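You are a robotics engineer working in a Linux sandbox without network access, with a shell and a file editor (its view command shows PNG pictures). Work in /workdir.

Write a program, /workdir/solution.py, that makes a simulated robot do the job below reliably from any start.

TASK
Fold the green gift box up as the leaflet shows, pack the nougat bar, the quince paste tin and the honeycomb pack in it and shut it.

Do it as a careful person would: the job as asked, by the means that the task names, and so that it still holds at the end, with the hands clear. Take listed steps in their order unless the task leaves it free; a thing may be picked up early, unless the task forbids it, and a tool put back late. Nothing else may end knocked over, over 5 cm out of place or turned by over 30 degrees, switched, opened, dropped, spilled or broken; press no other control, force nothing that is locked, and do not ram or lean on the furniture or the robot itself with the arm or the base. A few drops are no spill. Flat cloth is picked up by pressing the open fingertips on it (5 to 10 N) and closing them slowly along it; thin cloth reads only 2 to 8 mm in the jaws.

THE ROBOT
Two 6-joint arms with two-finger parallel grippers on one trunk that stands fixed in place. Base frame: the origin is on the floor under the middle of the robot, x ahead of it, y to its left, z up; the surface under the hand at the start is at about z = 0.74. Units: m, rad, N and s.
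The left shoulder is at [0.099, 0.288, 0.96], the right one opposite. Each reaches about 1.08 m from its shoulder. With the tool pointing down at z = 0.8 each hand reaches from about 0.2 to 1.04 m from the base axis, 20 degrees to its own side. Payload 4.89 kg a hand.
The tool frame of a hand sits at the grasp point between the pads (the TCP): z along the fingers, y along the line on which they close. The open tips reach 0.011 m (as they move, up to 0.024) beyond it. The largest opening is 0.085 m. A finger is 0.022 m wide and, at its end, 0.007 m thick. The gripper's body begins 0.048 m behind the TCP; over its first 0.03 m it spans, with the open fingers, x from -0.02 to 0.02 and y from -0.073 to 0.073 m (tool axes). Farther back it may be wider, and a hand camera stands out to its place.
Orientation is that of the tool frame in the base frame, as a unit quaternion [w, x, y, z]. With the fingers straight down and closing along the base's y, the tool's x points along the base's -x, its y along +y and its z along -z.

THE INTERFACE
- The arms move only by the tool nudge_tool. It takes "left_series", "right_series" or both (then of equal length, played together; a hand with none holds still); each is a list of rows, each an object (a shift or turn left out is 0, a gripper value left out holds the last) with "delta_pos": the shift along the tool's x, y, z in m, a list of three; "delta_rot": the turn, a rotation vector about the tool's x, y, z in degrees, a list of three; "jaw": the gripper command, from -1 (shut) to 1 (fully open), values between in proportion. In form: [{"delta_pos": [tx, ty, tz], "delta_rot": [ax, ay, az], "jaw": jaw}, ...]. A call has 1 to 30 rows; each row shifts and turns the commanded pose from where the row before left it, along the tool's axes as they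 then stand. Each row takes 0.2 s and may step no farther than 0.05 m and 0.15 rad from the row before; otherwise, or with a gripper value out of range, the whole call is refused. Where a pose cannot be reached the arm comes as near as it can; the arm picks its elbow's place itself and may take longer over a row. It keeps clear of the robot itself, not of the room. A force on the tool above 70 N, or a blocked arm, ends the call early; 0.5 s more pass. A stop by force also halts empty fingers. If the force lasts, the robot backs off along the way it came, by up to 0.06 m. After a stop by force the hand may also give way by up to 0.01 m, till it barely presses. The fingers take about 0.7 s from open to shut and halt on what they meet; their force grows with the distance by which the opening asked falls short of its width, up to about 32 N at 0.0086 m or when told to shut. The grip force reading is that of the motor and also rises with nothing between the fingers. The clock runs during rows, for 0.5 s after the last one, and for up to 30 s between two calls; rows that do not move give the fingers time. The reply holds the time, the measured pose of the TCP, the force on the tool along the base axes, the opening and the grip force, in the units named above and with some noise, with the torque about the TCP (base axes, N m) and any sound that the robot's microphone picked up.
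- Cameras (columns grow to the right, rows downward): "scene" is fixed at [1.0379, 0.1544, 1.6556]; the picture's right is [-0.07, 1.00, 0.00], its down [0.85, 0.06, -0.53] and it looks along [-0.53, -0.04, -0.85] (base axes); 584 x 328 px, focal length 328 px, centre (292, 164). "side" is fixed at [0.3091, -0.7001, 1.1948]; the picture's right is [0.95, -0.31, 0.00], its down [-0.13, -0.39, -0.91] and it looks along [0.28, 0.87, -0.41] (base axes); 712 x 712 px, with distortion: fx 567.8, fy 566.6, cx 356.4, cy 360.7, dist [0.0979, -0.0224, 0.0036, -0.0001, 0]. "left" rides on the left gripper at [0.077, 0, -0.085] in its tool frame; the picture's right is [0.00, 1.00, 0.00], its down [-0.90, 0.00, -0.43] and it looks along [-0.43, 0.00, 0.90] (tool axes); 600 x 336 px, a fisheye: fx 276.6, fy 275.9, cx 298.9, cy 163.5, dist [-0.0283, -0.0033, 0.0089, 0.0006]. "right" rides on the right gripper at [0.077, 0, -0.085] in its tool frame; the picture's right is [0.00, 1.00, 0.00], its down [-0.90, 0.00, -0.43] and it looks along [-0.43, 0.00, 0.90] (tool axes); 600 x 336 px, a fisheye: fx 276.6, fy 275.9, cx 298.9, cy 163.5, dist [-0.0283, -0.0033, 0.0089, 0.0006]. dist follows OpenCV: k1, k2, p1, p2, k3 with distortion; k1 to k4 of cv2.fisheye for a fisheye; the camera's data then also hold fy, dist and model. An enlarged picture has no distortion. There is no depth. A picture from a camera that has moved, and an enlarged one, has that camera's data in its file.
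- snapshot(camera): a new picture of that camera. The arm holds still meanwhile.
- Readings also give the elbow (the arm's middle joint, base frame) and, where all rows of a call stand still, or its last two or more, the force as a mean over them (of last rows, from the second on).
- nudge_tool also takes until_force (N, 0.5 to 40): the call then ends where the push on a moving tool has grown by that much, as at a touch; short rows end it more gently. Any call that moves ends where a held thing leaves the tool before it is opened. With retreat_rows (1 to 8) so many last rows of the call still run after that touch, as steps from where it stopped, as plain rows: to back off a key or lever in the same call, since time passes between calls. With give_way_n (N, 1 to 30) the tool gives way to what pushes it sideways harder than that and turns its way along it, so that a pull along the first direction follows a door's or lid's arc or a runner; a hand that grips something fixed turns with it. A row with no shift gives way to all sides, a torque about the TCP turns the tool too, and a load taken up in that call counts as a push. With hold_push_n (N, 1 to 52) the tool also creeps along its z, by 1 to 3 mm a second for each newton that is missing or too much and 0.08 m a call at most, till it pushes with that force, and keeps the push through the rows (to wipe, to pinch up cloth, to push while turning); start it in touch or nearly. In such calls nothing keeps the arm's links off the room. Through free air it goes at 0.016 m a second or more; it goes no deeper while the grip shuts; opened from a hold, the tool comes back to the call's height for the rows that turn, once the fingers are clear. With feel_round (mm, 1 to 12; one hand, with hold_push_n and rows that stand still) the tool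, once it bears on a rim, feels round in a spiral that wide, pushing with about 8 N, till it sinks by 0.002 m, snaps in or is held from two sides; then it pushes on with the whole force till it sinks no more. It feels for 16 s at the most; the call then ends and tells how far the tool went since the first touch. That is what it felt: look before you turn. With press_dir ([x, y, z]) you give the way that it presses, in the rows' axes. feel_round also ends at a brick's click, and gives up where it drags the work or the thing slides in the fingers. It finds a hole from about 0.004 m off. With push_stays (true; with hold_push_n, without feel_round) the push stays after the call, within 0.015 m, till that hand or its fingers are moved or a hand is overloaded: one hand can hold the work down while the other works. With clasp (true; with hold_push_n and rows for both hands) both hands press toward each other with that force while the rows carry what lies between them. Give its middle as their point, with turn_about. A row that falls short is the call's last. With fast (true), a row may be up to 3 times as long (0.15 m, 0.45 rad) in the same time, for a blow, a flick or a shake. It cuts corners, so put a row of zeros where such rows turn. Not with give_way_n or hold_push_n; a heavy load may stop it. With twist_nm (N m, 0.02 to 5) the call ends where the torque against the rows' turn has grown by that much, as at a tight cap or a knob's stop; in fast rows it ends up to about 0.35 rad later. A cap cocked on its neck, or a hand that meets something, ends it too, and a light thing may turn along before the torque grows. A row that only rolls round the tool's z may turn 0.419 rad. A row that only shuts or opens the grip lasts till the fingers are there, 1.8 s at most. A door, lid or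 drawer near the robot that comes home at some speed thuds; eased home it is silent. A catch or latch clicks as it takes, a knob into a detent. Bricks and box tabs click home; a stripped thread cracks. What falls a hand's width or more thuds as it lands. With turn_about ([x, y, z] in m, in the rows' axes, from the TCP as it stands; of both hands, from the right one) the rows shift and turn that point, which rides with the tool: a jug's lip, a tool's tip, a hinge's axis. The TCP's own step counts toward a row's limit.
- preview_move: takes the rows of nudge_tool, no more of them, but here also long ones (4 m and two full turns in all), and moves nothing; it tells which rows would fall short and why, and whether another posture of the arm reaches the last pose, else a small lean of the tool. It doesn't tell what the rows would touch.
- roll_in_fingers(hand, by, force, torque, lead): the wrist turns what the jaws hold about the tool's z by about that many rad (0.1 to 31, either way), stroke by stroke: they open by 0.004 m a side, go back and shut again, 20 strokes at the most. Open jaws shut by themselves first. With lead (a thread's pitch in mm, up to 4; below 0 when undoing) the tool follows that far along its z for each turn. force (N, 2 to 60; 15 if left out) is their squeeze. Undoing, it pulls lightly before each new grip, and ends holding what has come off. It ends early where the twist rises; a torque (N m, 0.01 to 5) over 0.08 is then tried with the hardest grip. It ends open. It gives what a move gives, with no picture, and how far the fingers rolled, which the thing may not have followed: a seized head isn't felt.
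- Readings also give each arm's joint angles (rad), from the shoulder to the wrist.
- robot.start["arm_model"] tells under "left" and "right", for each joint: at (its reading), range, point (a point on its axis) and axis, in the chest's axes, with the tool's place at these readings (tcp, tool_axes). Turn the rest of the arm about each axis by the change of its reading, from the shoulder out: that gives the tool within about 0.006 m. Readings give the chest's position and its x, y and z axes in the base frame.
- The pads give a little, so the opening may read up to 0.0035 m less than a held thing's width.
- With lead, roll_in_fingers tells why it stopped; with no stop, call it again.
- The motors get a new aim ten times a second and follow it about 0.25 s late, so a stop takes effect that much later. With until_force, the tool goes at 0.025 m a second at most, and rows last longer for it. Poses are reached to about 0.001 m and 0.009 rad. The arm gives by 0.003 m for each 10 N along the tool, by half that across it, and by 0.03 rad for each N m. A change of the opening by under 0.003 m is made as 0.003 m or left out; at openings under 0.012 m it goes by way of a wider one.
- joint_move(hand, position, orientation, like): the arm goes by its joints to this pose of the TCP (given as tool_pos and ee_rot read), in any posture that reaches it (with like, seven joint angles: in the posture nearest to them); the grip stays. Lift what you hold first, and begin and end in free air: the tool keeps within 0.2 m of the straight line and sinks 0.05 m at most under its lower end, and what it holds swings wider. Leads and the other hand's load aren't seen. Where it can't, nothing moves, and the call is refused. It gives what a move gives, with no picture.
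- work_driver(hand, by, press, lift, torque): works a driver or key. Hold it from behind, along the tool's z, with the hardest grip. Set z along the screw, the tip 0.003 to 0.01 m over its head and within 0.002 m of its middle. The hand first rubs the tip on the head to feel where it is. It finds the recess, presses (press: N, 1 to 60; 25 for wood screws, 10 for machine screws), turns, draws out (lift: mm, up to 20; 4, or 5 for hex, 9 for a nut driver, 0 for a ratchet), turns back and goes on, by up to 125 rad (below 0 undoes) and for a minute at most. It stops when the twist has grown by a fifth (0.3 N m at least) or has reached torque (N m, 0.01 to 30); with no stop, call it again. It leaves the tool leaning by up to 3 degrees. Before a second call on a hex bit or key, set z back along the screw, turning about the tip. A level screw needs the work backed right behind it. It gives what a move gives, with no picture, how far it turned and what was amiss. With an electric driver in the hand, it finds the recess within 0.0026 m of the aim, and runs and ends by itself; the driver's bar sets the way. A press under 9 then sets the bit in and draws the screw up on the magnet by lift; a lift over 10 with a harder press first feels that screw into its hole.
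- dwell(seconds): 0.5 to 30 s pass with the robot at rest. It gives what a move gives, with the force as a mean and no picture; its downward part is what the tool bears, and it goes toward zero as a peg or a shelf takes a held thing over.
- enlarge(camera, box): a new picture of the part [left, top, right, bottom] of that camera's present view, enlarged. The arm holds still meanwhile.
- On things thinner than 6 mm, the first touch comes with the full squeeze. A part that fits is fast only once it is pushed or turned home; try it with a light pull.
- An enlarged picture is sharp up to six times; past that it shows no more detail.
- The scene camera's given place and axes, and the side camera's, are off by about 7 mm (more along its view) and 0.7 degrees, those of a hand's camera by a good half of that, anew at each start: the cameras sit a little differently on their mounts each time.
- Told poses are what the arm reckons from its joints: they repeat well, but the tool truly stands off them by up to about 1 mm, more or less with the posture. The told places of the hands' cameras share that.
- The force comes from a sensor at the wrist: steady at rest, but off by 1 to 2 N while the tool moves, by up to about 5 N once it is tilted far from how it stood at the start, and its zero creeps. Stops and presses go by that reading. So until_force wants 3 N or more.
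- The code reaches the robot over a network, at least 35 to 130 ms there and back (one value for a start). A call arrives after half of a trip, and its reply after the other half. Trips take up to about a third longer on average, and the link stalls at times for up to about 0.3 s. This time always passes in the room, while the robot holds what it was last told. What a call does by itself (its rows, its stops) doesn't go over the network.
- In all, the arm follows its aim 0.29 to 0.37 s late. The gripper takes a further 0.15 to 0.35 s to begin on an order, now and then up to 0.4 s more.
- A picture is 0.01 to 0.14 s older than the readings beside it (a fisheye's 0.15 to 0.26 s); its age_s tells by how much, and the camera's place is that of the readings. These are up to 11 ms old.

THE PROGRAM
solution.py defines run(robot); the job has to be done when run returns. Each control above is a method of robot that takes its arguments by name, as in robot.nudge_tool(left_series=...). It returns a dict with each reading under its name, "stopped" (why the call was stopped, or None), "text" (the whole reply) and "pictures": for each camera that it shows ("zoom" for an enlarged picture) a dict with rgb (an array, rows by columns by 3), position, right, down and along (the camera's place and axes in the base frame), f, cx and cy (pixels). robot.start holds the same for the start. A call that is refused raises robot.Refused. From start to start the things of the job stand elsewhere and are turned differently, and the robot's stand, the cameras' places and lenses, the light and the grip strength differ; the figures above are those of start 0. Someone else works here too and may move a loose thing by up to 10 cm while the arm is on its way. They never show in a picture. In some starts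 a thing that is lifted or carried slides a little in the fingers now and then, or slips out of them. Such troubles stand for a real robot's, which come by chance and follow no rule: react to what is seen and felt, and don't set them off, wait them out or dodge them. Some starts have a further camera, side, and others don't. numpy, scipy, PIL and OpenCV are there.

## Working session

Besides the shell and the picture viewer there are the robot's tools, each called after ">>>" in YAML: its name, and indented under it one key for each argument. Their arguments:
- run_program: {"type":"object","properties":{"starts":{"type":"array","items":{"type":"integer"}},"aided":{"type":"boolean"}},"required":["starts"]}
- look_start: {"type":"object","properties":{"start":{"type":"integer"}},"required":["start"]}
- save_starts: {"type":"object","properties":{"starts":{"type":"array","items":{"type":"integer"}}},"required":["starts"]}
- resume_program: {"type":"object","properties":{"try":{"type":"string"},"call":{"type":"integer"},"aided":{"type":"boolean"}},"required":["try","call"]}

Start 0 reads:
t: 0.0
left_tool_pos: [0.6042, 0.4392, 1.0486]
left_ee_rot: [0.001, 0.001, 1.0, 0.0]
left_force: [0.0, 0.0, 0.0]
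left_torque: [0.0, 0.0, 0.0]
left_width: 0.0853
left_gripper_force: 0.0
left_joint angles: [-0.284, 0.11, 0.0, 1.698, 1.81, 1.571, -0.284]
left_elbow: [0.1071, 0.4262, 1.3819]
right_tool_pos: [0.5571, -0.0539, 1.0434]
right_ee_rot: [-0.002, 0.0, 1.0, -0.001]
right_force: [0.0, 0.0, 0.0]
right_torque: [0.0, 0.0, 0.0]
right_width: 0.0853
right_gripper_force: 0.1
right_joint angles: [0.415, 0.286, 0.0, 1.494, 1.778, 1.571, 0.415]
right_elbow: [0.1671, -0.365, 1.3681]
chest position: [-0.0, -0.0, 0.9599]
chest axes: [[1.0, -0.0002, 0.0], [0.0002, 1.0, 0.0], [0.0, 0.0, 1.0]]
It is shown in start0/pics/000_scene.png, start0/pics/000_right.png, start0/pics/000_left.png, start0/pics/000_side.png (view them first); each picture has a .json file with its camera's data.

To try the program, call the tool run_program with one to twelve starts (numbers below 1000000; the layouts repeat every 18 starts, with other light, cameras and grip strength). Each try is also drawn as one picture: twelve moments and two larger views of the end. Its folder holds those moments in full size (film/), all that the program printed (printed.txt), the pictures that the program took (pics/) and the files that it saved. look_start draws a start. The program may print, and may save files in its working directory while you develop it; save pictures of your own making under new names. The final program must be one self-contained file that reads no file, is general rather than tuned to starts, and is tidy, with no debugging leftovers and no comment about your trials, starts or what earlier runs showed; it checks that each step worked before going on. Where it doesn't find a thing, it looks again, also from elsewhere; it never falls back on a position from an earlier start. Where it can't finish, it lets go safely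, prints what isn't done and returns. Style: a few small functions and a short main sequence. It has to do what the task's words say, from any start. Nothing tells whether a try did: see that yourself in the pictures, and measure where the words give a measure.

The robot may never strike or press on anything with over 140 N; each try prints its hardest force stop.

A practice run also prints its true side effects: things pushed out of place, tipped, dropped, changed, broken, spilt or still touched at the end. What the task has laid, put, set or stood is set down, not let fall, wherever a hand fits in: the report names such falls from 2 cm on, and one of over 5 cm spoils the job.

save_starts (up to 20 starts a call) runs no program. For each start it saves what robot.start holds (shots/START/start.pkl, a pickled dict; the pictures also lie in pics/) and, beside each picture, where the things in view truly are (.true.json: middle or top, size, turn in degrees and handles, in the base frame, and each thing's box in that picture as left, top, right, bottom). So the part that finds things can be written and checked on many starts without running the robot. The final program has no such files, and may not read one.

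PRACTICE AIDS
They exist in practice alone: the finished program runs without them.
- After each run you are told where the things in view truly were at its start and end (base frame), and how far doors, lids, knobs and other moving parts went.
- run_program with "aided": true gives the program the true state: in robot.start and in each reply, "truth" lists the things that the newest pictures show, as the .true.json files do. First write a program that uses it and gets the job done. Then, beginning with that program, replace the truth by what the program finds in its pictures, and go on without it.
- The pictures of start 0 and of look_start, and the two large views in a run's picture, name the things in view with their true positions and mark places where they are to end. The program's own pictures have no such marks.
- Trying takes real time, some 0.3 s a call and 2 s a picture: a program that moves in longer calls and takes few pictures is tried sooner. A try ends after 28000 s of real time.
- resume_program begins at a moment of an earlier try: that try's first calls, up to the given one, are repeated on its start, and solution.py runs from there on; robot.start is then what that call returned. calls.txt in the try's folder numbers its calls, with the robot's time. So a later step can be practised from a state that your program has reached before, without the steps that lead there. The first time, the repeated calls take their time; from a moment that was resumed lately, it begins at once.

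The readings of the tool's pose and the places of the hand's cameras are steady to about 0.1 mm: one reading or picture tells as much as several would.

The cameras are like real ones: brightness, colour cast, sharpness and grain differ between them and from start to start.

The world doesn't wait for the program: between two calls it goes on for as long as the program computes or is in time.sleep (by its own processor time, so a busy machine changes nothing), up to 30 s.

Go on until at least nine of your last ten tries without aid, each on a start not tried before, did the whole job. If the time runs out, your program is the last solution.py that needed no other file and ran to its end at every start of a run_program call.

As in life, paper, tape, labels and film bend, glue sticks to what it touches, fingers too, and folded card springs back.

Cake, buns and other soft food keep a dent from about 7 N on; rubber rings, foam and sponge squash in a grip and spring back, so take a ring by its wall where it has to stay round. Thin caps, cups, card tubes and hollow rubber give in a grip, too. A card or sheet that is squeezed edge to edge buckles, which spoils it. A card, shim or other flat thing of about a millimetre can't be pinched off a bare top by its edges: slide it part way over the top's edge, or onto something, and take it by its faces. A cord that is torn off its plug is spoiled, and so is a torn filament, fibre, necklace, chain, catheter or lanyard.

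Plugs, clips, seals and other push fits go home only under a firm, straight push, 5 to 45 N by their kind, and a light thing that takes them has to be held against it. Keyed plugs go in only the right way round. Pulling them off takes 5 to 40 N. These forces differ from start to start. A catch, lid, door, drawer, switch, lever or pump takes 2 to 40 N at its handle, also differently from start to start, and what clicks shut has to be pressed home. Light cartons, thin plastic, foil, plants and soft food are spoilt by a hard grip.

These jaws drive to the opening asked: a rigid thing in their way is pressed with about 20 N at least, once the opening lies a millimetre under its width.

```bash
cd /workdir; ls -laR . | head -50; cat start0/pics/*.json; nproc; free -g
```

```text
.:
total 16
drwxr-xr-x  4 agent agent 4096 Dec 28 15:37 .
drwxr-xr-x 22 root  root  4096 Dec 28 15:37 ..
drwxr-xr-x  2 agent agent 4096 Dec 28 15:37 pics
drwxr-xr-x  3 agent agent 4096 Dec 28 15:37 start0

./pics:
total 8
drwxr-xr-x 2 agent agent 4096 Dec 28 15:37 .
drwxr-xr-x 4 agent agent 4096 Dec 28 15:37 ..

./start0:
total 12
drwxr-xr-x 3 agent agent 4096 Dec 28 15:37 .
drwxr-xr-x 4 agent agent 4096 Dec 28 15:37 ..
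drwxr-xr-x 2 agent agent 4096 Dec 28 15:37 pics

./start0/pics:
total 1744
drwxr-xr-x 2 agent agent   4096 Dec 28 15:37 .
drwxr-xr-x 3 agent agent   4096 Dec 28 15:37 ..
-rw-r--r-- 1 agent agent    267 Jan  1  1970 000_left.json
-rw-r--r-- 1 agent agent 283956 Jan  1  1970 000_left.png
-rw-r--r-- 1 agent agent    272 Jan  1  1970 000_right.json
-rw-r--r-- 1 agent agent 304123 Jan  1  1970 000_right.png
-rw-r--r-- 1 agent agent    198 Jan  1  1970 000_scene.json
-rw-r--r-- 1 agent agent 323488 Jan  1  1970 000_scene.png
-rw-r--r-- 1 agent agent    277 Jan  1  1970 000_side.json
-rw-r--r-- 1 agent agent 841689 Jan  1  1970 000_side.png
{"position": [0.5279, 0.4385, 1.1321], "right": [0.0005, 1.0, -0.001], "down": [0.902, 0.0, 0.4319], "along": [0.4319, -0.0012, -0.902], "f": 276.6, "cx": 298.9, "cy": 163.5, "fy": 275.9, "dist": [-0.0283, -0.0033, 0.0089, 0.0006], "model": "fisheye", "age_s": 0.232}{"position": [0.4809, -0.054, 1.1278], "right": [-0.0001, 1.0, -0.0026], "down": [0.904, 0.0012, 0.4274], "along": [0.4274, -0.0023, -0.904], "f": 276.6, "cx": 298.9, "cy": 163.5, "fy": 275.9, "dist": [-0.0283, -0.0033, 0.0089, 0.0006], "model": "fisheye", "age_s": 0.152}{"position": [1.0379, 0.1544, 1.6556], "right": [-0.0724, 0.9974, 0.0], "down": [0.8473, 0.0615, -0.5275], "along": [-0.5261, -0.0382, -0.8496], "f": 327.8, "cx": 292.0, "cy": 164.0, "age_s": 0.046}{"position": [0.3091, -0.7001, 1.1948], "right": [0.951, -0.3091, 0.0], "down": [-0.1269, -0.3906, -0.9118], "along": [0.2818, 0.8671, -0.4107], "f": 567.8, "cx": 356.4, "cy": 360.7, "fy": 566.6, "dist": [0.0979, -0.0224, 0.0036, -0.0001, 0], "model": "radial", "age_s": 0.044}2
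               total        used        free      shared  buff/cache   available
Mem:               3           0           3           0           0           3
Swap:              0           0           0
```

View /workdir/start0/pics/000_scene.png

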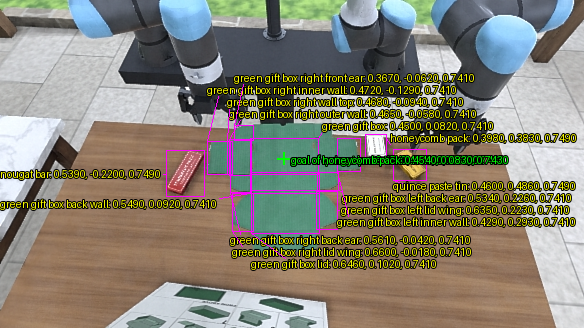

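View /workdir/start0/pics/000_side.png

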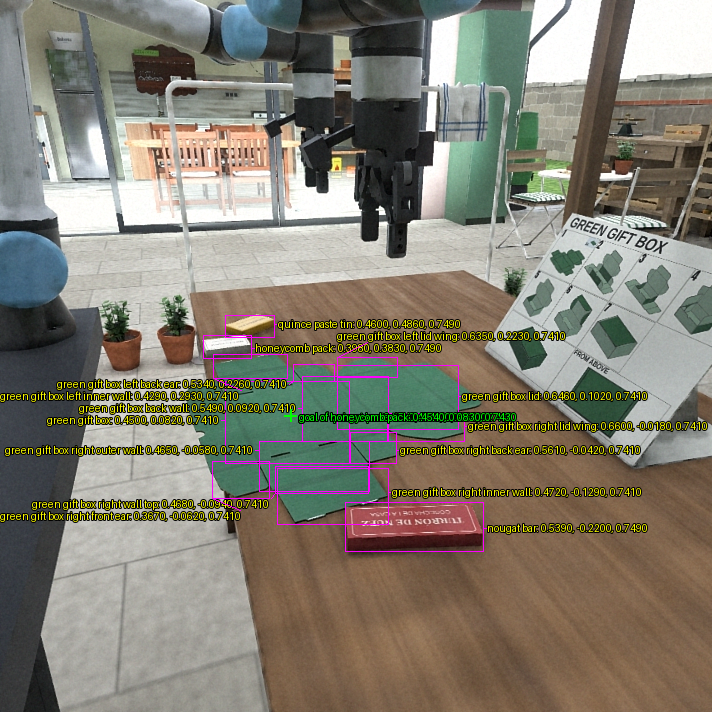

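View /workdir/start0/pics/000_left.png

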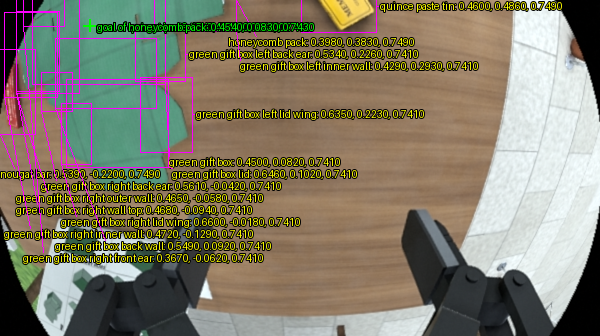

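View /workdir/start0/pics/000_right.png

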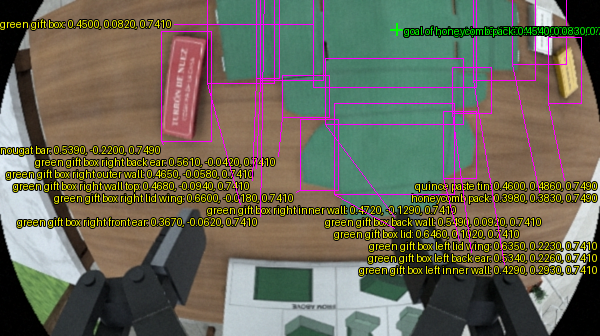

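>>> save_starts:
  starts: [0,1,2,3,4,5,6,7,8,9,10,11,12,13,14,15,16,17]

```text
shots/0: start.pkl, pics/000_scene.true.json, pics/000_right.true.json, pics/000_left.true.json, pics/000_side.true.json
shots/1: start.pkl, pics/000_scene.true.json, pics/000_right.true.json, pics/000_left.true.json, pics/000_side.true.json
shots/2: start.pkl, pics/000_scene.true.json, pics/000_right.true.json, pics/000_left.true.json, pics/000_side.true.json
shots/3: start.pkl, pics/000_scene.true.json, pics/000_right.true.json, pics/000_left.true.json, pics/000_side.true.json
shots/4: start.pkl, pics/000_scene.true.json, pics/000_right.true.json, pics/000_left.true.json, pics/000_side.true.json
shots/5: start.pkl, pics/000_scene.true.json, pics/000_right.true.json, pics/000_left.true.json, pics/000_side.true.json
shots/6: start.pkl, pics/000_scene.true.json, pics/000_right.true.json, pics/000_left.true.json, pics/000_side.true.json
shots/7: start.pkl, pics/000_scene.true.json, pics/000_right.true.json, pics/000_left.true.json, pics/000_side.true.json
shots/8: start.pkl, pics/000_scene.true.json, pics/000_right.true.json, pics/000_left.true.json, pics/000_side.true.json
shots/9: start.pkl, pics/000_scene.true.json, pics/000_right.true.json, pics/000_left.true.json, pics/000_side.true.json
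shots/10: start.pkl, pics/000_scene.true.json, pics/000_right.true.json, pics/000_left.true.json, pics/000_side.true.json
shots/11: start.pkl, pics/000_scene.true.json, pics/000_right.true.json, pics/000_left.true.json, pics/000_side.true.json
shots/12: start.pkl, pics/000_scene.true.json, pics/000_right.true.json, pics/000_left.true.json, pics/000_side.true.json
shots/13: start.pkl, pics/000_scene.true.json, pics/000_right.true.json, pics/000_left.true.json, pics/000_side.true.json
shots/14: start.pkl, pics/000_scene.true.json, pics/000_right.true.json, pics/000_left.true.json, pics/000_side.true.json
shots/15: start.pkl, pics/000_scene.true.json, pics/000_right.true.json, pics/000_left.true.json, pics/000_side.true.json
shots/16: start.pkl, pics/000_scene.true.json, pics/000_right.true.json, pics/000_left.true.json, pics/000_side.true.json
shots/17: start.pkl, pics/000_scene.true.json, pics/000_right.true.json, pics/000_left.true.json, pics/000_side.true.json
```

```bash
cd /workdir; ls shots/0 shots/0/pics; cat shots/0/pics/000_scene.true.json; echo; python3 -c "
import pickle
d=pickle.load(open('shots/0/start.pkl','rb'))
for k,v in d.items():
    if k=='pictures':
        for c,p in v.items(): print(c,{a:(b if a!='rgb' else b.shape) for a,b in p.items()})
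    else: print(k,repr(v))
"; python3 -V; pip list 2>/dev/null
```

```text
shots/0:
pics
start.pkl

shots/0/pics:
000_left.json
000_left.png
000_left.true.json
000_right.json
000_right.png
000_right.true.json
000_scene.json
000_scene.png
000_scene.true.json
000_side.json
000_side.png
000_side.true.json
{"time_s": 0.0, "things": [{"name": "green gift box", "centre": [0.45, 0.082, 0.741], "size": [0.216, 0.133, 0.003], "yaw": -84.0, "tilt": 0, "foot_top_z": [0.74, 0.743], "box": [250, 138, 318, 174]}, {"name": "nougat bar", "centre": [0.539, -0.22, 0.749], "size": [0.15, 0.052, 0.018], "yaw": 166.0, "tilt": 0, "foot_top_z": [0.74, 0.758], "box": [166, 150, 204, 196]}, {"name": "green gift box inside", "top": [0.454, 0.083, 0.743], "size": [0.172, 0.106], "yaw": -84.0}, {"name": "quince paste tin", "centre": [0.46, 0.486, 0.749], "size": [0.095, 0.055, 0.018], "yaw": -146.0, "tilt": 0, "foot_top_z": [0.74, 0.758], "box": [393, 149, 426, 180]}, {"name": "honeycomb pack", "centre": [0.398, 0.383, 0.749], "size": [0.085, 0.055, 0.018], "yaw": -177.0, "tilt": 0, "foot_top_z": [0.74, 0.758], "box": [365, 134, 386, 159]}, {"name": "green gift box right back ear", "centre": [0.561, -0.042, 0.741], "handles": [[0.56, -0.067, 0.741]], "moves": "turns", "axis": [-0.99, -0.1, 0.0], "pivot": [0.56, -0.012, 0.741], "now": 0.0, "shut_open": [90.0, 0.0], "box": [230, 175, 251, 192]}, {"name": "green gift box right outer wall", "centre": [0.465, -0.058, 0.741], "moves": "turns", "axis": [-0.99, -0.1, 0.0], "pivot": [0.461, -0.026, 0.741], "now": 0.0, "shut_open": [90.0, 0.0], "box": [229, 139, 251, 175]}, {"name": "green gift box right wall top", "centre": [0.468, -0.094, 0.741], "moves": "turns", "axis": [-0.99, -0.1, 0.0], "pivot": [0.468, -0.09, 0.741], "now": 0.0, "shut_open": [90.0,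 0.0], "box": [227, 141, 232, 174]}, {"name": "green gift box right lid wing", "centre": [0.66, -0.018, 0.741], "handles": [[0.676, -0.04, 0.741]], "moves": "turns", "axis": [-0.99, -0.1, 0.0], "pivot": [0.654, 0.006, 0.741], "now": 0.0, "shut_open": [90.0, 0.0], "box": [232, 193, 253, 231]}, {"name": "green gift box right inner wall", "centre": [0.472, -0.129, 0.741], "handles": [[0.474, -0.153, 0.741]], "moves": "turns", "axis": [-0.99, -0.1, 0.0], "pivot": [0.469, -0.097, 0.741], "now": 0.0, "shut_open": [90.0, 0.0], "box": [207, 141, 230, 174]}, {"name": "green gift box back wall", "centre": [0.549, 0.092, 0.741], "moves": "turns", "axis": [0.1, -0.99, 0.0], "pivot": [0.517, 0.089, 0.741], "now": -0.0, "shut_open": [90.0, 0.0], "box": [250, 172, 319, 193]}, {"name": "green gift box lid", "centre": [0.646, 0.102, 0.741], "moves": "turns", "axis": [0.1, -0.99, 0.0], "pivot": [0.581, 0.096, 0.741], "now": -0.0, "shut_open": [90.0, 0.0], "box": [251, 190, 319, 233]}, {"name": "green gift box right front ear", "centre": [0.367, -0.062, 0.741], "handles": [[0.373, -0.086, 0.741]], "moves": "turns", "axis": [-0.99, -0.1, 0.0], "pivot": [0.362, -0.032, 0.741], "now": -0.0, "shut_open": [90.0, 0.0], "box": [234, 125, 253, 140]}, {"name": "green gift box left lid wing", "centre": [0.635, 0.223, 0.741], "handles": [[0.647, 0.248, 0.741]], "moves": "turns", "axis": [0.99, 0.1, 0.0], "pivot": [0.634, 0.199, 0.741], "now": 0.0, "shut_open": [90.0, 0.0], "box": [316, 191, 337, 229]}, {"name": "green gift box left back ear", "centre": [0.534, 0.226, 0.741], "handles": [[0.527, 0.25, 0.741]], "moves": "turns", "axis": [0.99, 0.1, 0.0], "pivot": [0.539, 0.197, 0.741], "now": 0.0, "shut_open": [90.0, 0.0], "box": [317, 172, 338, 190]}, {"name": "green gift box left inner wall", "centre":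 [0.429, 0.293, 0.741], "handles": [[0.426, 0.317, 0.741]], "moves": "turns", "axis": [0.99, 0.1, 0.0], "pivot": [0.432, 0.261, 0.741], "now": 0.0, "shut_open": [90.0, 0.0], "box": [337, 138, 360, 171]}]}
stopped None
text 't: 0.0\nleft_tool_pos: [0.6042, 0.4392, 1.0486]\nleft_ee_rot: [0.001, 0.001, 1.0, 0.0]\nleft_force: [0.0, 0.0, 0.0]\nleft_torque: [0.0, 0.0, 0.0]\nleft_width: 0.0853\nleft_gripper_force: 0.0\nleft_joint angles: [-0.284, 0.11, 0.0, 1.698, 1.81, 1.571, -0.284]\nleft_elbow: [0.1071, 0.4262, 1.3819]\nright_tool_pos: [0.5571, -0.0539, 1.0434]\nright_ee_rot: [-0.002, 0.0, 1.0, -0.001]\nright_force: [0.0, 0.0, 0.0]\nright_torque: [0.0, 0.0, 0.0]\nright_width: 0.0853\nright_gripper_force: 0.1\nright_joint angles: [0.415, 0.286, 0.0, 1.494, 1.778, 1.571, 0.415]\nright_elbow: [0.1671, -0.365, 1.3681]\nchest position: [-0.0, -0.0, 0.9599]\nchest axes: [[1.0, -0.0002, 0.0], [0.0002, 1.0, 0.0], [0.0, 0.0, 1.0]]'
t 0.0
left_tool_pos [0.6042, 0.4392, 1.0486]
left_ee_rot [0.001, 0.001, 1.0, 0.0]
left_force [0.0, 0.0, 0.0]
left_torque [0.0, 0.0, 0.0]
left_width 0.0853
left_gripper_force 0.0
left_joint angles [-0.284, 0.11, 0.0, 1.698, 1.81, 1.571, -0.284]
left_elbow [0.1071, 0.4262, 1.3819]
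right_tool_pos [0.5571, -0.0539, 1.0434]
right_ee_rot [-0.002, 0.0, 1.0, -0.001]
right_force [0.0, 0.0, 0.0]
right_torque [0.0, 0.0, 0.0]
right_width 0.0853
right_gripper_force 0.1
right_joint angles [0.415, 0.286, 0.0, 1.494, 1.778, 1.571, 0.415]
right_elbow [0.1671, -0.365, 1.3681]
chest position [-0.0, -0.0, 0.9599]
chest axes [[1.0, -0.0002, 0.0], [0.0002, 1.0, 0.0], [0.0, 0.0, 1.0]]
scene {'position': array([1.0379, 0.1544, 1.6556]), 'right': array([-0.0724,  0.9974,  0.    ]), 'down': array([ 0.8473,  0.0615, -0.5275]), 'along': array([-0.5261, -0.0382, -0.8496]), 'f': 327.8, 'cx': 292.0, 'cy': 164.0, 'age_s': 0.046, 'rgb': (328, 584, 3)}
right {'position': array([ 0.4809, -0.054 ,  1.1278]), 'right': array([-1.0e-04,  1.0e+00, -2.6e-03]), 'down': array([0.904 , 0.0012, 0.4274]), 'along': array([ 0.4274, -0.0023, -0.904 ]), 'f': 276.6, 'cx': 298.9, 'cy': 163.5, 'fy': 275.9, 'dist': array([-0.0283, -0.0033,  0.0089,  0.0006]), 'model': 'fisheye', 'age_s': 0.152, 'rgb': (336, 600, 3)}
left {'position': array([0.5279, 0.4385, 1.1321]), 'right': array([ 5.e-04,  1.e+00, -1.e-03]), 'down': array([0.902 , 0.    , 0.4319]), 'along': array([ 0.4319, -0.0012, -0.902 ]), 'f': 276.6, 'cx': 298.9, 'cy': 163.5, 'fy': 275.9, 'dist': array([-0.0283, -0.0033,  0.0089,  0.0006]), 'model': 'fisheye', 'age_s': 0.232, 'rgb': (336, 600, 3)}
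side {'position': array([ 0.3091, -0.7001,  1.1948]), 'right': array([ 0.951 , -0.3091,  0.    ]), 'down': array([-0.1269, -0.3906, -0.9118]), 'along': array([ 0.2818,  0.8671, -0.4107]), 'f': 567.8, 'cx': 356.4, 'cy': 360.7, 'fy': 566.6, 'dist': array([ 0.0979, -0.0224,  0.0036, -0.0001,  0.    ]), 'model': 'radial', 'age_s': 0.044, 'rgb': (712, 712, 3)}
arm_model {'left': {'at': [-0.28449, 0.10943, 0.0, 1.69803, 1.80938, 1.57045, -0.28519], 'range': [[-2.96706, 2.96706], [-1.65806, 1.95477], [0.0, 0.0], [0.03491, 2.86234], [-1.15192, 4.76475], [-2.96706, 2.96706], [-3.05433, 3.05433]], 'point': [[0.06, 0.42, 0.0], [0.0987, 0.2875, 0.0], [0.0987, 0.2875, 0.0], [0.1065, 0.4263, 0.4225], [0.4723, 0.5332, 0.3306], [0.5079, 0.4113, 0.3306], [0.6041, 0.4394, 0.2307]], 'axis': [[0.0, 0.0, -1.0], [-0.2806, 0.9598, 0.0], [0.0, 0.0, 0.0], [-0.2806, 0.9598, 0.0], [0.2806, -0.9598, 0.0], [0.9598, 0.2806, 0.0019], [-0.0019, -0.0002, 1.0]], 'slides': [False, False, False, False, False, False, False], 'tcp': [0.6043, 0.4394, 0.0887], 'tool_axes': [[-1.0, 0.0007, -0.0019], [0.0007, 1.0, 0.0003], [0.0019, 0.0002, -1.0]]}, 'right': {'at': [0.41609, 0.28676, 0.0, 1.49453, 1.77814, 1.57062, 0.41591], 'range': [[-2.96706, 2.96706], [-1.65806, 1.95477], [0.0, 0.0], [0.03491, 2.86234], [-1.15192, 4.76475], [-2.96706, 2.96706], [-3.05433, 3.05433]], 'point': [[0.06, -0.42, 0.0], [0.0042, -0.2938, 0.0], [0.0042, -0.2938, 0.0], [0.1671, -0.365, 0.4076], [0.5178, -0.2101, 0.3257], [0.4665, -0.0939, 0.3257], [0.5576, -0.0536, 0.2254]], 'axis': [[0.0, 0.0, 1.0], [-0.4041, 0.9147, 0.0], [0.0, 0.0, 0.0], [-0.4041, 0.9147, 0.0], [0.4041, -0.9147, 0.0], [-0.9147, -0.4041, 0.0031], [-0.0029, -0.0012, -1.0]], 'slides': [False, False, False, False, False, False, False], 'tcp': [0.5572, -0.0538, 0.0834],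 'tool_axes': [[-1.0, -0.0002, 0.0029], [-0.0002, 1.0, -0.0012], [-0.0029, -0.0012, -1.0]]}}
Python 3.13.15
```

```bash
cd /workdir; cat > /tmp/summ.py <<'E'
import json,glob,pickle,os
import numpy as np
for s in range(18):
    th={}
    for f in glob.glob(f'shots/{s}/pics/*.true.json'):
        for t in json.load(open(f))['things']: th[t['name']]=t
    d=pickle.load(open(f'shots/{s}/start.pkl','rb'))
    print(s,list(d['pictures']),'chest',d['chest position'],'L',d['left_tool_pos'],'R',d['right_tool_pos'], d['pictures']['scene']['position'],d['pictures']['scene']['rgb'].shape)
    for n,t in th.items():
        if 'size' in t: print('    ',n,t.get('centre',t.get('top')),t['size'],t['yaw'])
    if s==0: print(list(th))
E
python3 /tmp/summ.py; python3 -c "
import importlib
for m in ['mujoco','matplotlib','scipy','cv2','skimage','sklearn','torch','numba']:
    try: print(m,importlib.import_module(m).__version__)
    except Exception as e: print(m,'no')
"
```

```text
0 ['scene', 'right', 'left', 'side'] chest [-0.0, -0.0, 0.9599] L [0.6042, 0.4392, 1.0486] R [0.5571, -0.0539, 1.0434] [1.0379 0.1544 1.6556] (328, 584, 3)
     green gift box [0.45, 0.082, 0.741] [0.216, 0.133, 0.003] -84.0
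     nougat bar [0.539, -0.22, 0.749] [0.15, 0.052, 0.018] 166.0
     green gift box inside [0.454, 0.083, 0.743] [0.172, 0.106] -84.0
     quince paste tin [0.46, 0.486, 0.749] [0.095, 0.055, 0.018] -146.0
     honeycomb pack [0.398, 0.383, 0.749] [0.085, 0.055, 0.018] -177.0
['green gift box', 'nougat bar', 'green gift box inside', 'quince paste tin', 'honeycomb pack', 'green gift box right back ear', 'green gift box right outer wall', 'green gift box right wall top', 'green gift box right lid wing', 'green gift box right inner wall', 'green gift box back wall', 'green gift box lid', 'green gift box right front ear', 'green gift box left lid wing', 'green gift box left back ear', 'green gift box left inner wall']
1 ['scene', 'right', 'left', 'side'] chest [-0.0001, 0.0002, 0.9599] L [0.6578, 0.3614, 1.073] R [0.5345, -0.1694, 1.005] [ 0.6344 -0.7575  1.6358] (328, 584, 3)
     green gift box [0.672, 0.016, 0.741] [0.216, 0.133, 0.003] -121.0
     nougat bar [0.802, -0.479, 0.749] [0.15, 0.052, 0.018] 71.0
     green gift box inside [0.676, 0.014, 0.743] [0.172, 0.106] -121.0
     quince paste tin [0.588, 0.447, 0.749] [0.095, 0.055, 0.018] -24.0
     honeycomb pack [0.692, 0.326, 0.749] [0.085, 0.055, 0.018] -88.0
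2 ['scene', 'right', 'left', 'side'] chest [0.0001, -0.0, 0.9598] L [0.6737, 0.2775, 1.0744] R [0.6775, -0.3057, 1.0181] [1.3539 0.2934 1.4815] (328, 584, 3)
     green gift box [0.668, -0.049, 0.741] [0.216, 0.133, 0.003] 153.0
     nougat bar [0.569, -0.426, 0.749] [0.15, 0.052, 0.018] 158.0
     green gift box inside [0.667, -0.052, 0.743] [0.172, 0.106] 153.0
     quince paste tin [0.474, 0.272, 0.749] [0.095, 0.055, 0.018] 16.0
     honeycomb pack [0.668, 0.401, 0.749] [0.085, 0.055, 0.018] -34.0
3 ['scene', 'right', 'left', 'side'] chest [-0.0, 0.0001, 0.9599] L [0.6157, 0.285, 1.0278] R [0.7237, -0.2837, 0.9892] [ 0.3476 -1.2106  1.5334] (328, 584, 3)
     green gift box [0.648, -0.067, 0.741] [0.216, 0.133, 0.003] -97.0
     nougat bar [0.653, -0.518, 0.749] [0.15, 0.052, 0.018] -166.0
     green gift box inside [0.652, -0.068, 0.743] [0.172, 0.106] -97.0
     quince paste tin [0.545, 0.288, 0.749] [0.095, 0.055, 0.018] 118.0
     honeycomb pack [0.744, 0.23, 0.749] [0.085, 0.055, 0.018] 116.0
4 ['scene', 'right', 'left', 'side'] chest [-0.0001, -0.0001, 0.9599] L [0.6409, 0.4214, 1.0661] R [0.6556, -0.136, 0.9768] [ 1.1467 -0.2287  1.6927] (328, 584, 3)
     green gift box [0.699, 0.144, 0.741] [0.216, 0.133, 0.003] -159.0
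     nougat bar [0.695, -0.258, 0.749] [0.15, 0.052, 0.018] -22.0
     green gift box inside [0.7, 0.14, 0.743] [0.172, 0.106] -159.0
     quince paste tin [0.53, 0.494, 0.749] [0.095, 0.055, 0.018] -121.0
     honeycomb pack [0.816, 0.47, 0.749] [0.085, 0.055, 0.018] -141.0
5 ['scene', 'right', 'left', 'side'] chest [-0.0001, -0.0, 0.96] L [0.5605, 0.1952, 0.9799] R [0.722, -0.3084, 0.9869] [-0.119  -0.903   1.5282] (328, 584, 3)
     green gift box [0.571, -0.029, 0.741] [0.216, 0.133, 0.003] -144.0
     nougat bar [0.657, -0.437, 0.749] [0.15, 0.052, 0.018] 35.0
     green gift box inside [0.573, -0.033, 0.743] [0.172, 0.106] -144.0
     quince paste tin [0.531, 0.194, 0.749] [0.095, 0.055, 0.018] -77.0
     honeycomb pack [0.659, 0.296, 0.749] [0.085, 0.055, 0.018] 4.0
6 ['scene', 'right', 'left', 'side'] chest [-0.0, -0.0001, 0.96] L [0.5147, 0.2226, 1.0705] R [0.5411, -0.1456, 1.0092] [ 0.4643 -0.7555  1.4148] (328, 584, 3)
     green gift box [0.728, 0.005, 0.741] [0.216, 0.133, 0.003] -137.0
     nougat bar [0.728, -0.385, 0.749] [0.15, 0.052, 0.018] 92.0
     green gift box inside [0.73, 0.002, 0.743] [0.172, 0.106] -137.0
     quince paste tin [0.648, 0.363, 0.749] [0.095, 0.055, 0.018] 123.0
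     honeycomb pack [0.759, 0.329, 0.749] [0.085, 0.055, 0.018] 2.0
7 ['scene', 'right', 'left', 'side'] chest [0.0001, -0.0, 0.9601] L [0.5348, 0.3041, 1.0391] R [0.543, -0.138, 1.0455] [ 0.2565 -0.6712  1.4898] (328, 584, 3)
     green gift box [0.575, -0.001, 0.741] [0.216, 0.133, 0.003] -59.0
     nougat bar [0.556, -0.389, 0.749] [0.15, 0.052, 0.018] 51.0
     green gift box inside [0.578, 0.001, 0.743] [0.172, 0.106] -59.0
     quince paste tin [0.579, 0.404, 0.749] [0.095, 0.055, 0.018] 152.0
     honeycomb pack [0.715, 0.42, 0.749] [0.085, 0.055, 0.018] -159.0
8 ['scene', 'right', 'left', 'side'] chest [-0.0001, -0.0002, 0.96] L [0.6374, 0.2922, 0.9779] R [0.6453, -0.2798, 1.0506] [ 0.3111 -1.1215  1.6584] (328, 584, 3)
     green gift box [0.611, -0.052, 0.741] [0.216, 0.133, 0.003] -133.0
     nougat bar [0.612, -0.483, 0.749] [0.15, 0.052, 0.018] 113.0
     green gift box inside [0.613, -0.055, 0.743] [0.172, 0.106] -133.0
     quince paste tin [0.569, 0.268, 0.749] [0.095, 0.055, 0.018] 40.0
     honeycomb pack [0.759, 0.262, 0.749] [0.085, 0.055, 0.018] 107.0
9 ['scene', 'right', 'left', 'side'] chest [0.0, -0.0, 0.96] L [0.5905, 0.2884, 1.0291] R [0.6191, -0.3243, 1.0302] [-0.1131 -0.7198  2.3253] (328, 584, 3)
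     green gift box [0.625, -0.091, 0.741] [0.216, 0.133, 0.003] -33.0
     nougat bar [0.717, -0.463, 0.749] [0.15, 0.052, 0.018] -13.0
     green gift box inside [0.628, -0.087, 0.743] [0.172, 0.106] -33.0
     quince paste tin [0.524, 0.248, 0.749] [0.095, 0.055, 0.018] -151.0
     honeycomb pack [0.581, 0.414, 0.749] [0.085, 0.055, 0.018] -56.0
10 ['scene', 'right', 'left', 'side'] chest [-0.0002, -0.0001, 0.9601] L [0.6262, 0.311, 1.0351] R [0.539, -0.1559, 1.0227] [ 0.9911 -0.5804  1.6323] (328, 584, 3)
     green gift box [0.683, -0.092, 0.741] [0.216, 0.133, 0.003] -48.0
     nougat bar [0.636, -0.356, 0.749] [0.15, 0.052, 0.018] 108.0
     green gift box inside [0.686, -0.089, 0.743] [0.172, 0.106] -48.0
     quince paste tin [0.686, 0.312, 0.749] [0.095, 0.055, 0.018] -106.0
     honeycomb pack [0.705, 0.448, 0.749] [0.085, 0.055, 0.018] 65.0
11 ['scene', 'right', 'left', 'side'] chest [-0.0001, 0.0, 0.96] L [0.6297, 0.2365, 0.9775] R [0.5593, -0.275, 1.0267] [ 0.6377 -0.8704  1.428 ] (328, 584, 3)
     green gift box [0.626, -0.046, 0.741] [0.216, 0.133, 0.003] -93.0
     nougat bar [0.827, -0.458, 0.749] [0.15, 0.052, 0.018] 80.0
     green gift box inside [0.63, -0.046, 0.743] [0.172, 0.106] -93.0
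     quince paste tin [0.624, 0.261, 0.749] [0.095, 0.055, 0.018] -112.0
     honeycomb pack [0.767, 0.214, 0.749] [0.085, 0.055, 0.018] -3.0
12 ['scene', 'right', 'left', 'side'] chest [-0.0, 0.0, 0.96] L [0.6547, 0.3595, 1.0726] R [0.6105, -0.2638, 1.0525] [1.4324 0.3488 1.5315] (328, 584, 3)
     green gift box [0.732, -0.09, 0.741] [0.216, 0.133, 0.003] -13.0
     nougat bar [0.753, -0.34, 0.749] [0.15, 0.052, 0.018] 24.0
     green gift box inside [0.732, -0.086, 0.743] [0.172, 0.106] -13.0
     quince paste tin [0.579, 0.441, 0.749] [0.095, 0.055, 0.018] -159.0
     honeycomb pack [0.693, 0.351, 0.749] [0.085, 0.055, 0.018] 174.0
13 ['scene', 'right', 'left', 'side'] chest [0.0, -0.0001, 0.9599] L [0.5555, 0.3104, 1.0322] R [0.5464, -0.1271, 1.044] [0.4802 0.7824 1.3741] (328, 584, 3)
     green gift box [0.743, 0.037, 0.741] [0.216, 0.133, 0.003] 157.0
     nougat bar [0.826, -0.435, 0.749] [0.15, 0.052, 0.018] -61.0
     green gift box inside [0.741, 0.033, 0.743] [0.172, 0.106] 157.0
     quince paste tin [0.644, 0.366, 0.749] [0.095, 0.055, 0.018] -72.0
     honeycomb pack [0.797, 0.449, 0.749] [0.085, 0.055, 0.018] -10.0
14 ['scene', 'right', 'left', 'side'] chest [0.0002, -0.0001, 0.96] L [0.5538, 0.3986, 1.0589] R [0.5522, -0.0955, 1.0673] [ 0.4289 -0.6403  1.3962] (328, 584, 3)
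     green gift box [0.674, 0.151, 0.741] [0.216, 0.133, 0.003] -61.0
     nougat bar [0.855, -0.246, 0.749] [0.15, 0.052, 0.018] 42.0
     green gift box inside [0.678, 0.153, 0.743] [0.172, 0.106] -61.0
     quince paste tin [0.643, 0.565, 0.749] [0.095, 0.055, 0.018] 91.0
     honeycomb pack [0.8, 0.513, 0.749] [0.085, 0.055, 0.018] -162.0
15 ['scene', 'right', 'left', 'side'] chest [-0.0, -0.0002, 0.96] L [0.5937, 0.3664, 1.0793] R [0.589, -0.1643, 1.0602] [ 0.3016 -0.6905  1.443 ] (328, 584, 3)
     green gift box [0.657, -0.016, 0.741] [0.216, 0.133, 0.003] -96.0
     nougat bar [0.561, -0.32, 0.749] [0.15, 0.052, 0.018] -175.0
     green gift box inside [0.661, -0.016, 0.743] [0.172, 0.106] -96.0
     quince paste tin [0.556, 0.386, 0.749] [0.095, 0.055, 0.018] 123.0
     honeycomb pack [0.702, 0.372, 0.749] [0.085, 0.055, 0.018] -176.0
16 ['scene', 'right', 'left', 'side'] chest [0.0, 0.0001, 0.9601] L [0.4587, 0.3769, 1.0321] R [0.5595, -0.0396, 1.0032] [1.1382 0.2275 1.6846] (328, 584, 3)
     green gift box [0.595, 0.123, 0.741] [0.216, 0.133, 0.003] -123.0
     nougat bar [0.544, -0.252, 0.749] [0.15, 0.052, 0.018] 16.0
     green gift box inside [0.599, 0.121, 0.743] [0.172, 0.106] -123.0
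     quince paste tin [0.483, 0.356, 0.749] [0.095, 0.055, 0.018] -170.0
     honeycomb pack [0.626, 0.388, 0.749] [0.085, 0.055, 0.018] -54.0
17 ['scene', 'right', 'left', 'side'] chest [-0.0001, -0.0001, 0.96] L [0.6355, 0.4779, 1.0203] R [0.6436, -0.2076, 1.0288] [ 0.3044 -0.7169  1.3838] (328, 584, 3)
     green gift box [0.573, 0.044, 0.741] [0.216, 0.133, 0.003] -146.0
     nougat bar [0.584, -0.34, 0.749] [0.15, 0.052, 0.018] 121.0
     green gift box inside [0.575, 0.04, 0.743] [0.172, 0.106] -146.0
     quince paste tin [0.505, 0.417, 0.749] [0.095, 0.055, 0.018] -150.0
     honeycomb pack [0.766, 0.37, 0.749] [0.085, 0.055, 0.018] 21.0
mujoco 3.10.0
matplotlib no
scipy 1.16.1
cv2 4.12.0
skimage no
sklearn no
torch no
numba no
```

```bash
cd /workdir; python3 -c "
import pickle,cv2,numpy as np
ims=[]
for s in range(18):
    d=pickle.load(open(f'shots/{s}/start.pkl','rb'))
    im=cv2.resize(d['pictures']['scene']['rgb'][:,:,::-1],(584,328)); cv2.putText(im,str(s),(5,25),0,1,(0,0,255),2); ims.append(im)
ims=np.vstack([np.hstack(ims[i:i+3]) for i in range(0,18,3)])
cv2.imwrite('pics/all_scene.png',ims)
"
```

```text
(no output)
```

View /workdir/pics/all_scene.png

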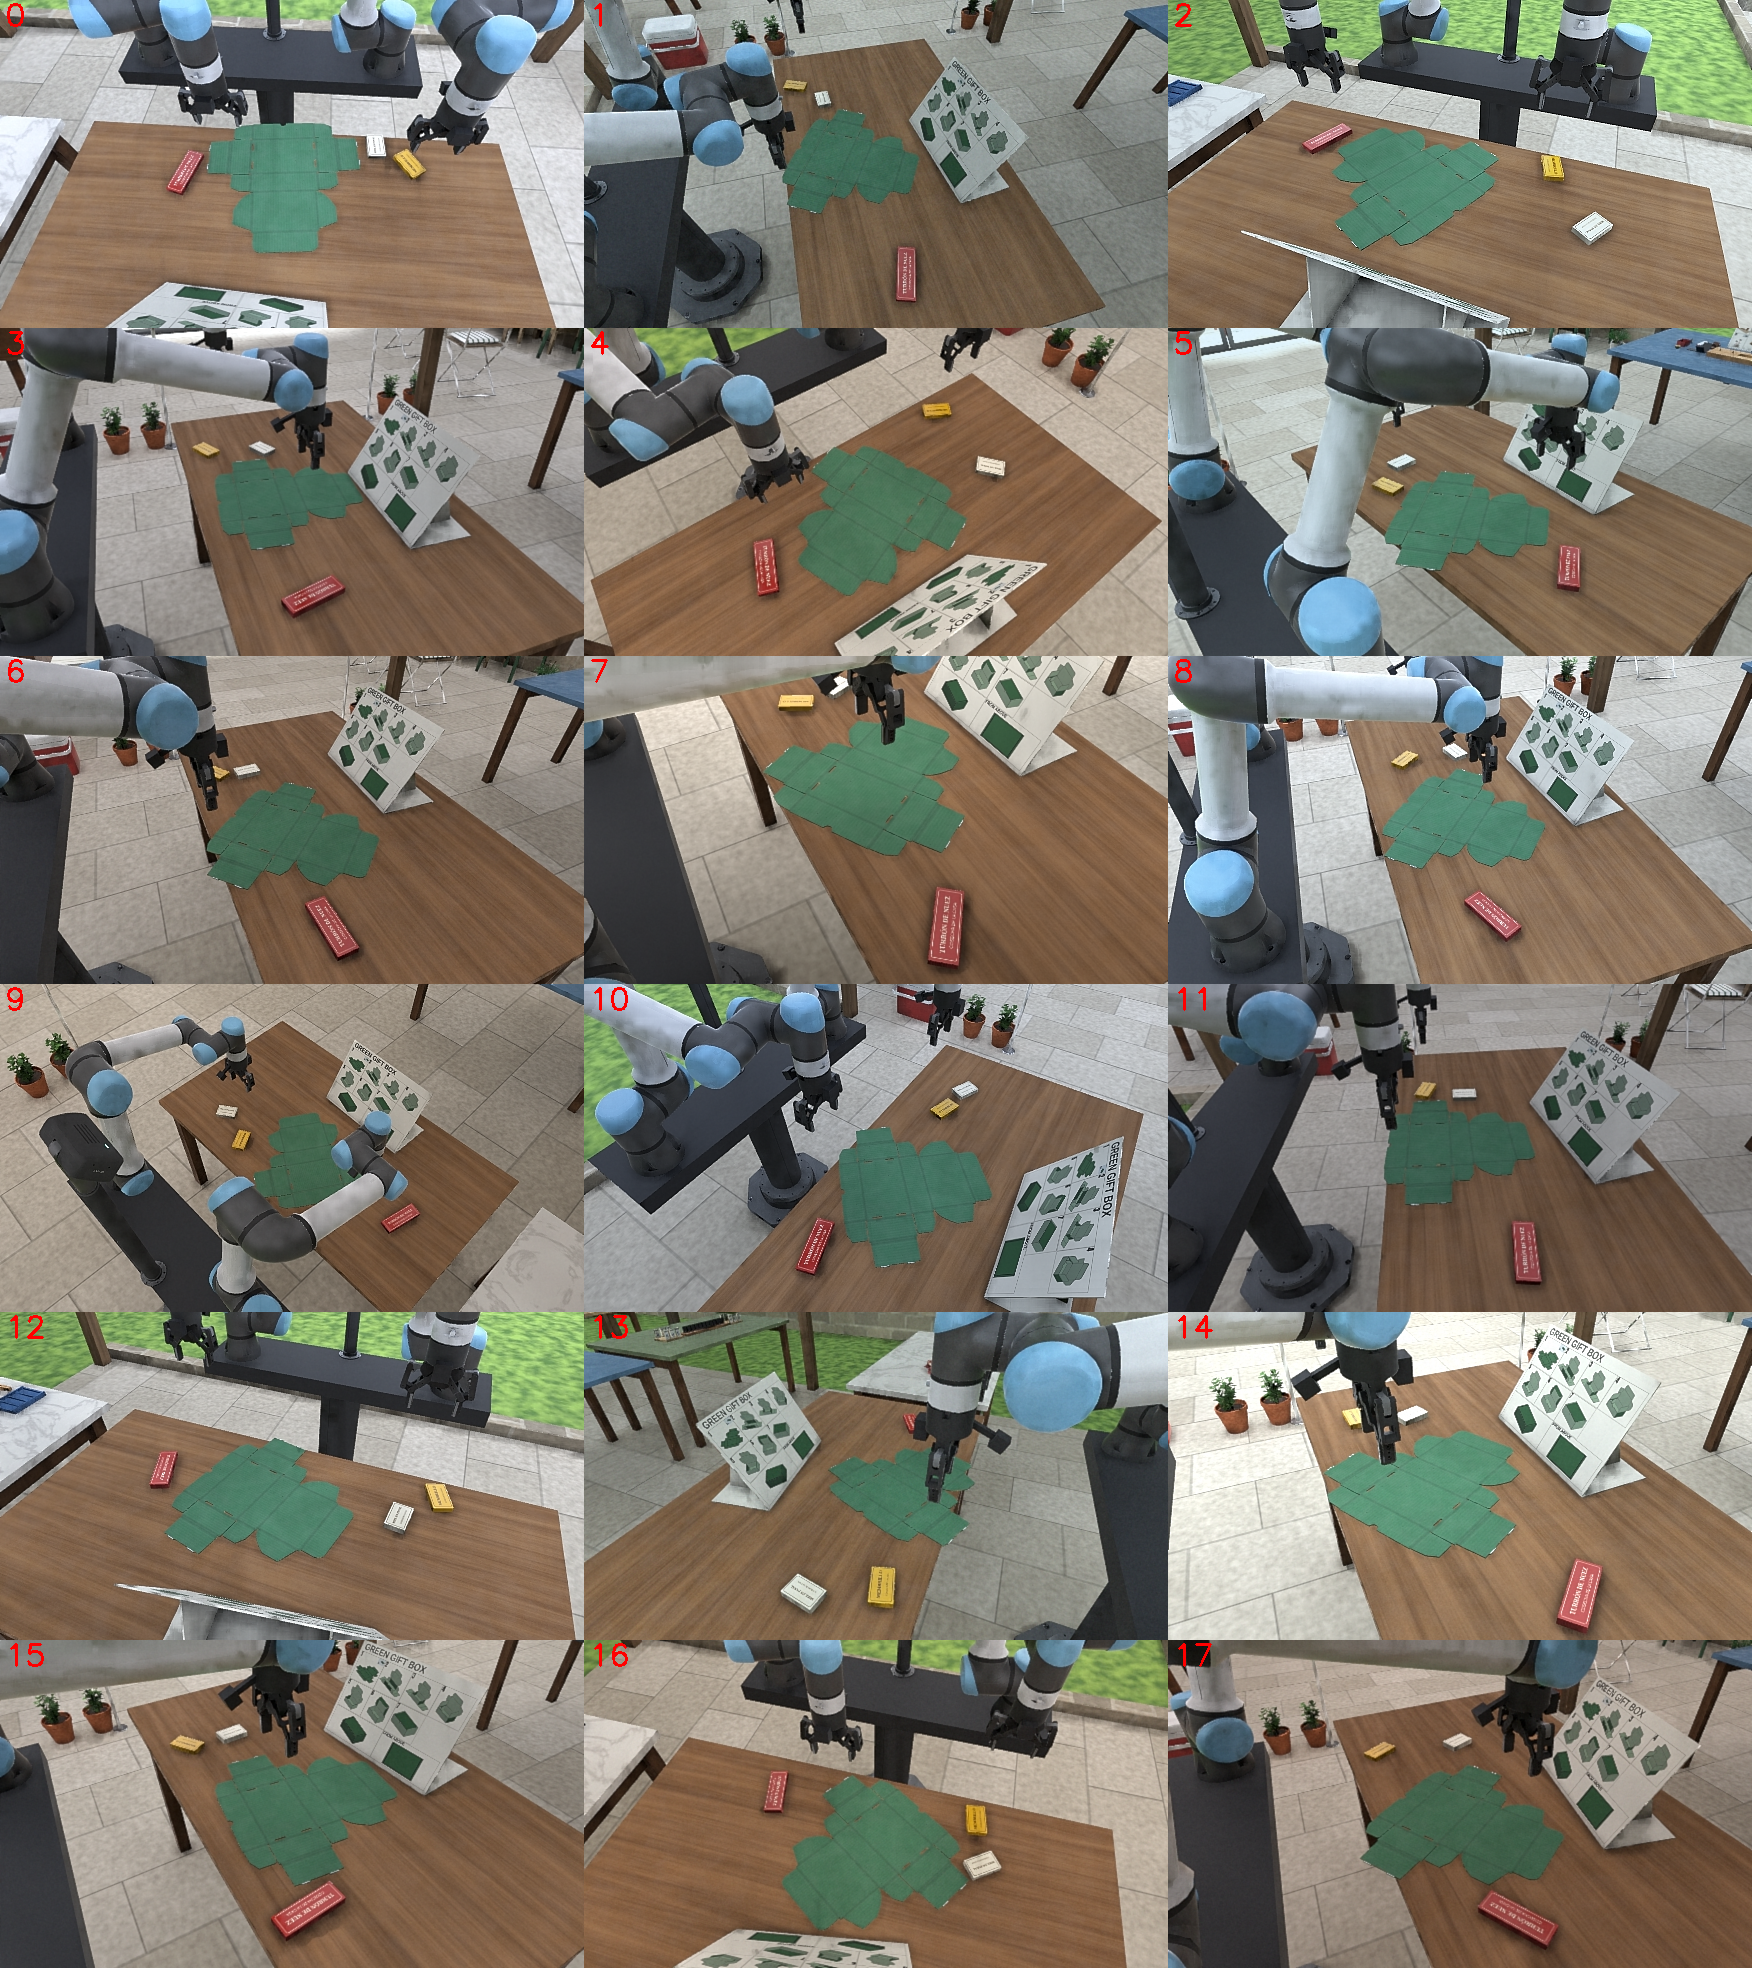

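```bash
cd /workdir; cat > solution.py <<'E'
import numpy as np, pickle
from scipy.spatial.transform import Rotation as Rot

def run(robot):
    print(robot.start.get('truth'))
    r=robot.enlarge(camera='side',box=[470,200,712,480])
    r=robot.enlarge(camera='side',box=[510,215,630,335])
    r=robot.enlarge(camera='side',box=[592,235,712,355])
    r=robot.enlarge(camera='side',box=[490,270,610,390])
    r=robot.enlarge(camera='side',box=[560,290,680,410])
    r=robot.enlarge(camera='scene',box=[195,110,375,260])
    r=robot.enlarge(camera='side',box=[180,340,500,560])
    print(r['text'])
    print({k:v for k,v in r['pictures']['zoom'].items() if k!='rgb'}, r['pictures']['zoom']['rgb'].shape)
E
```

```text
(no output)
```

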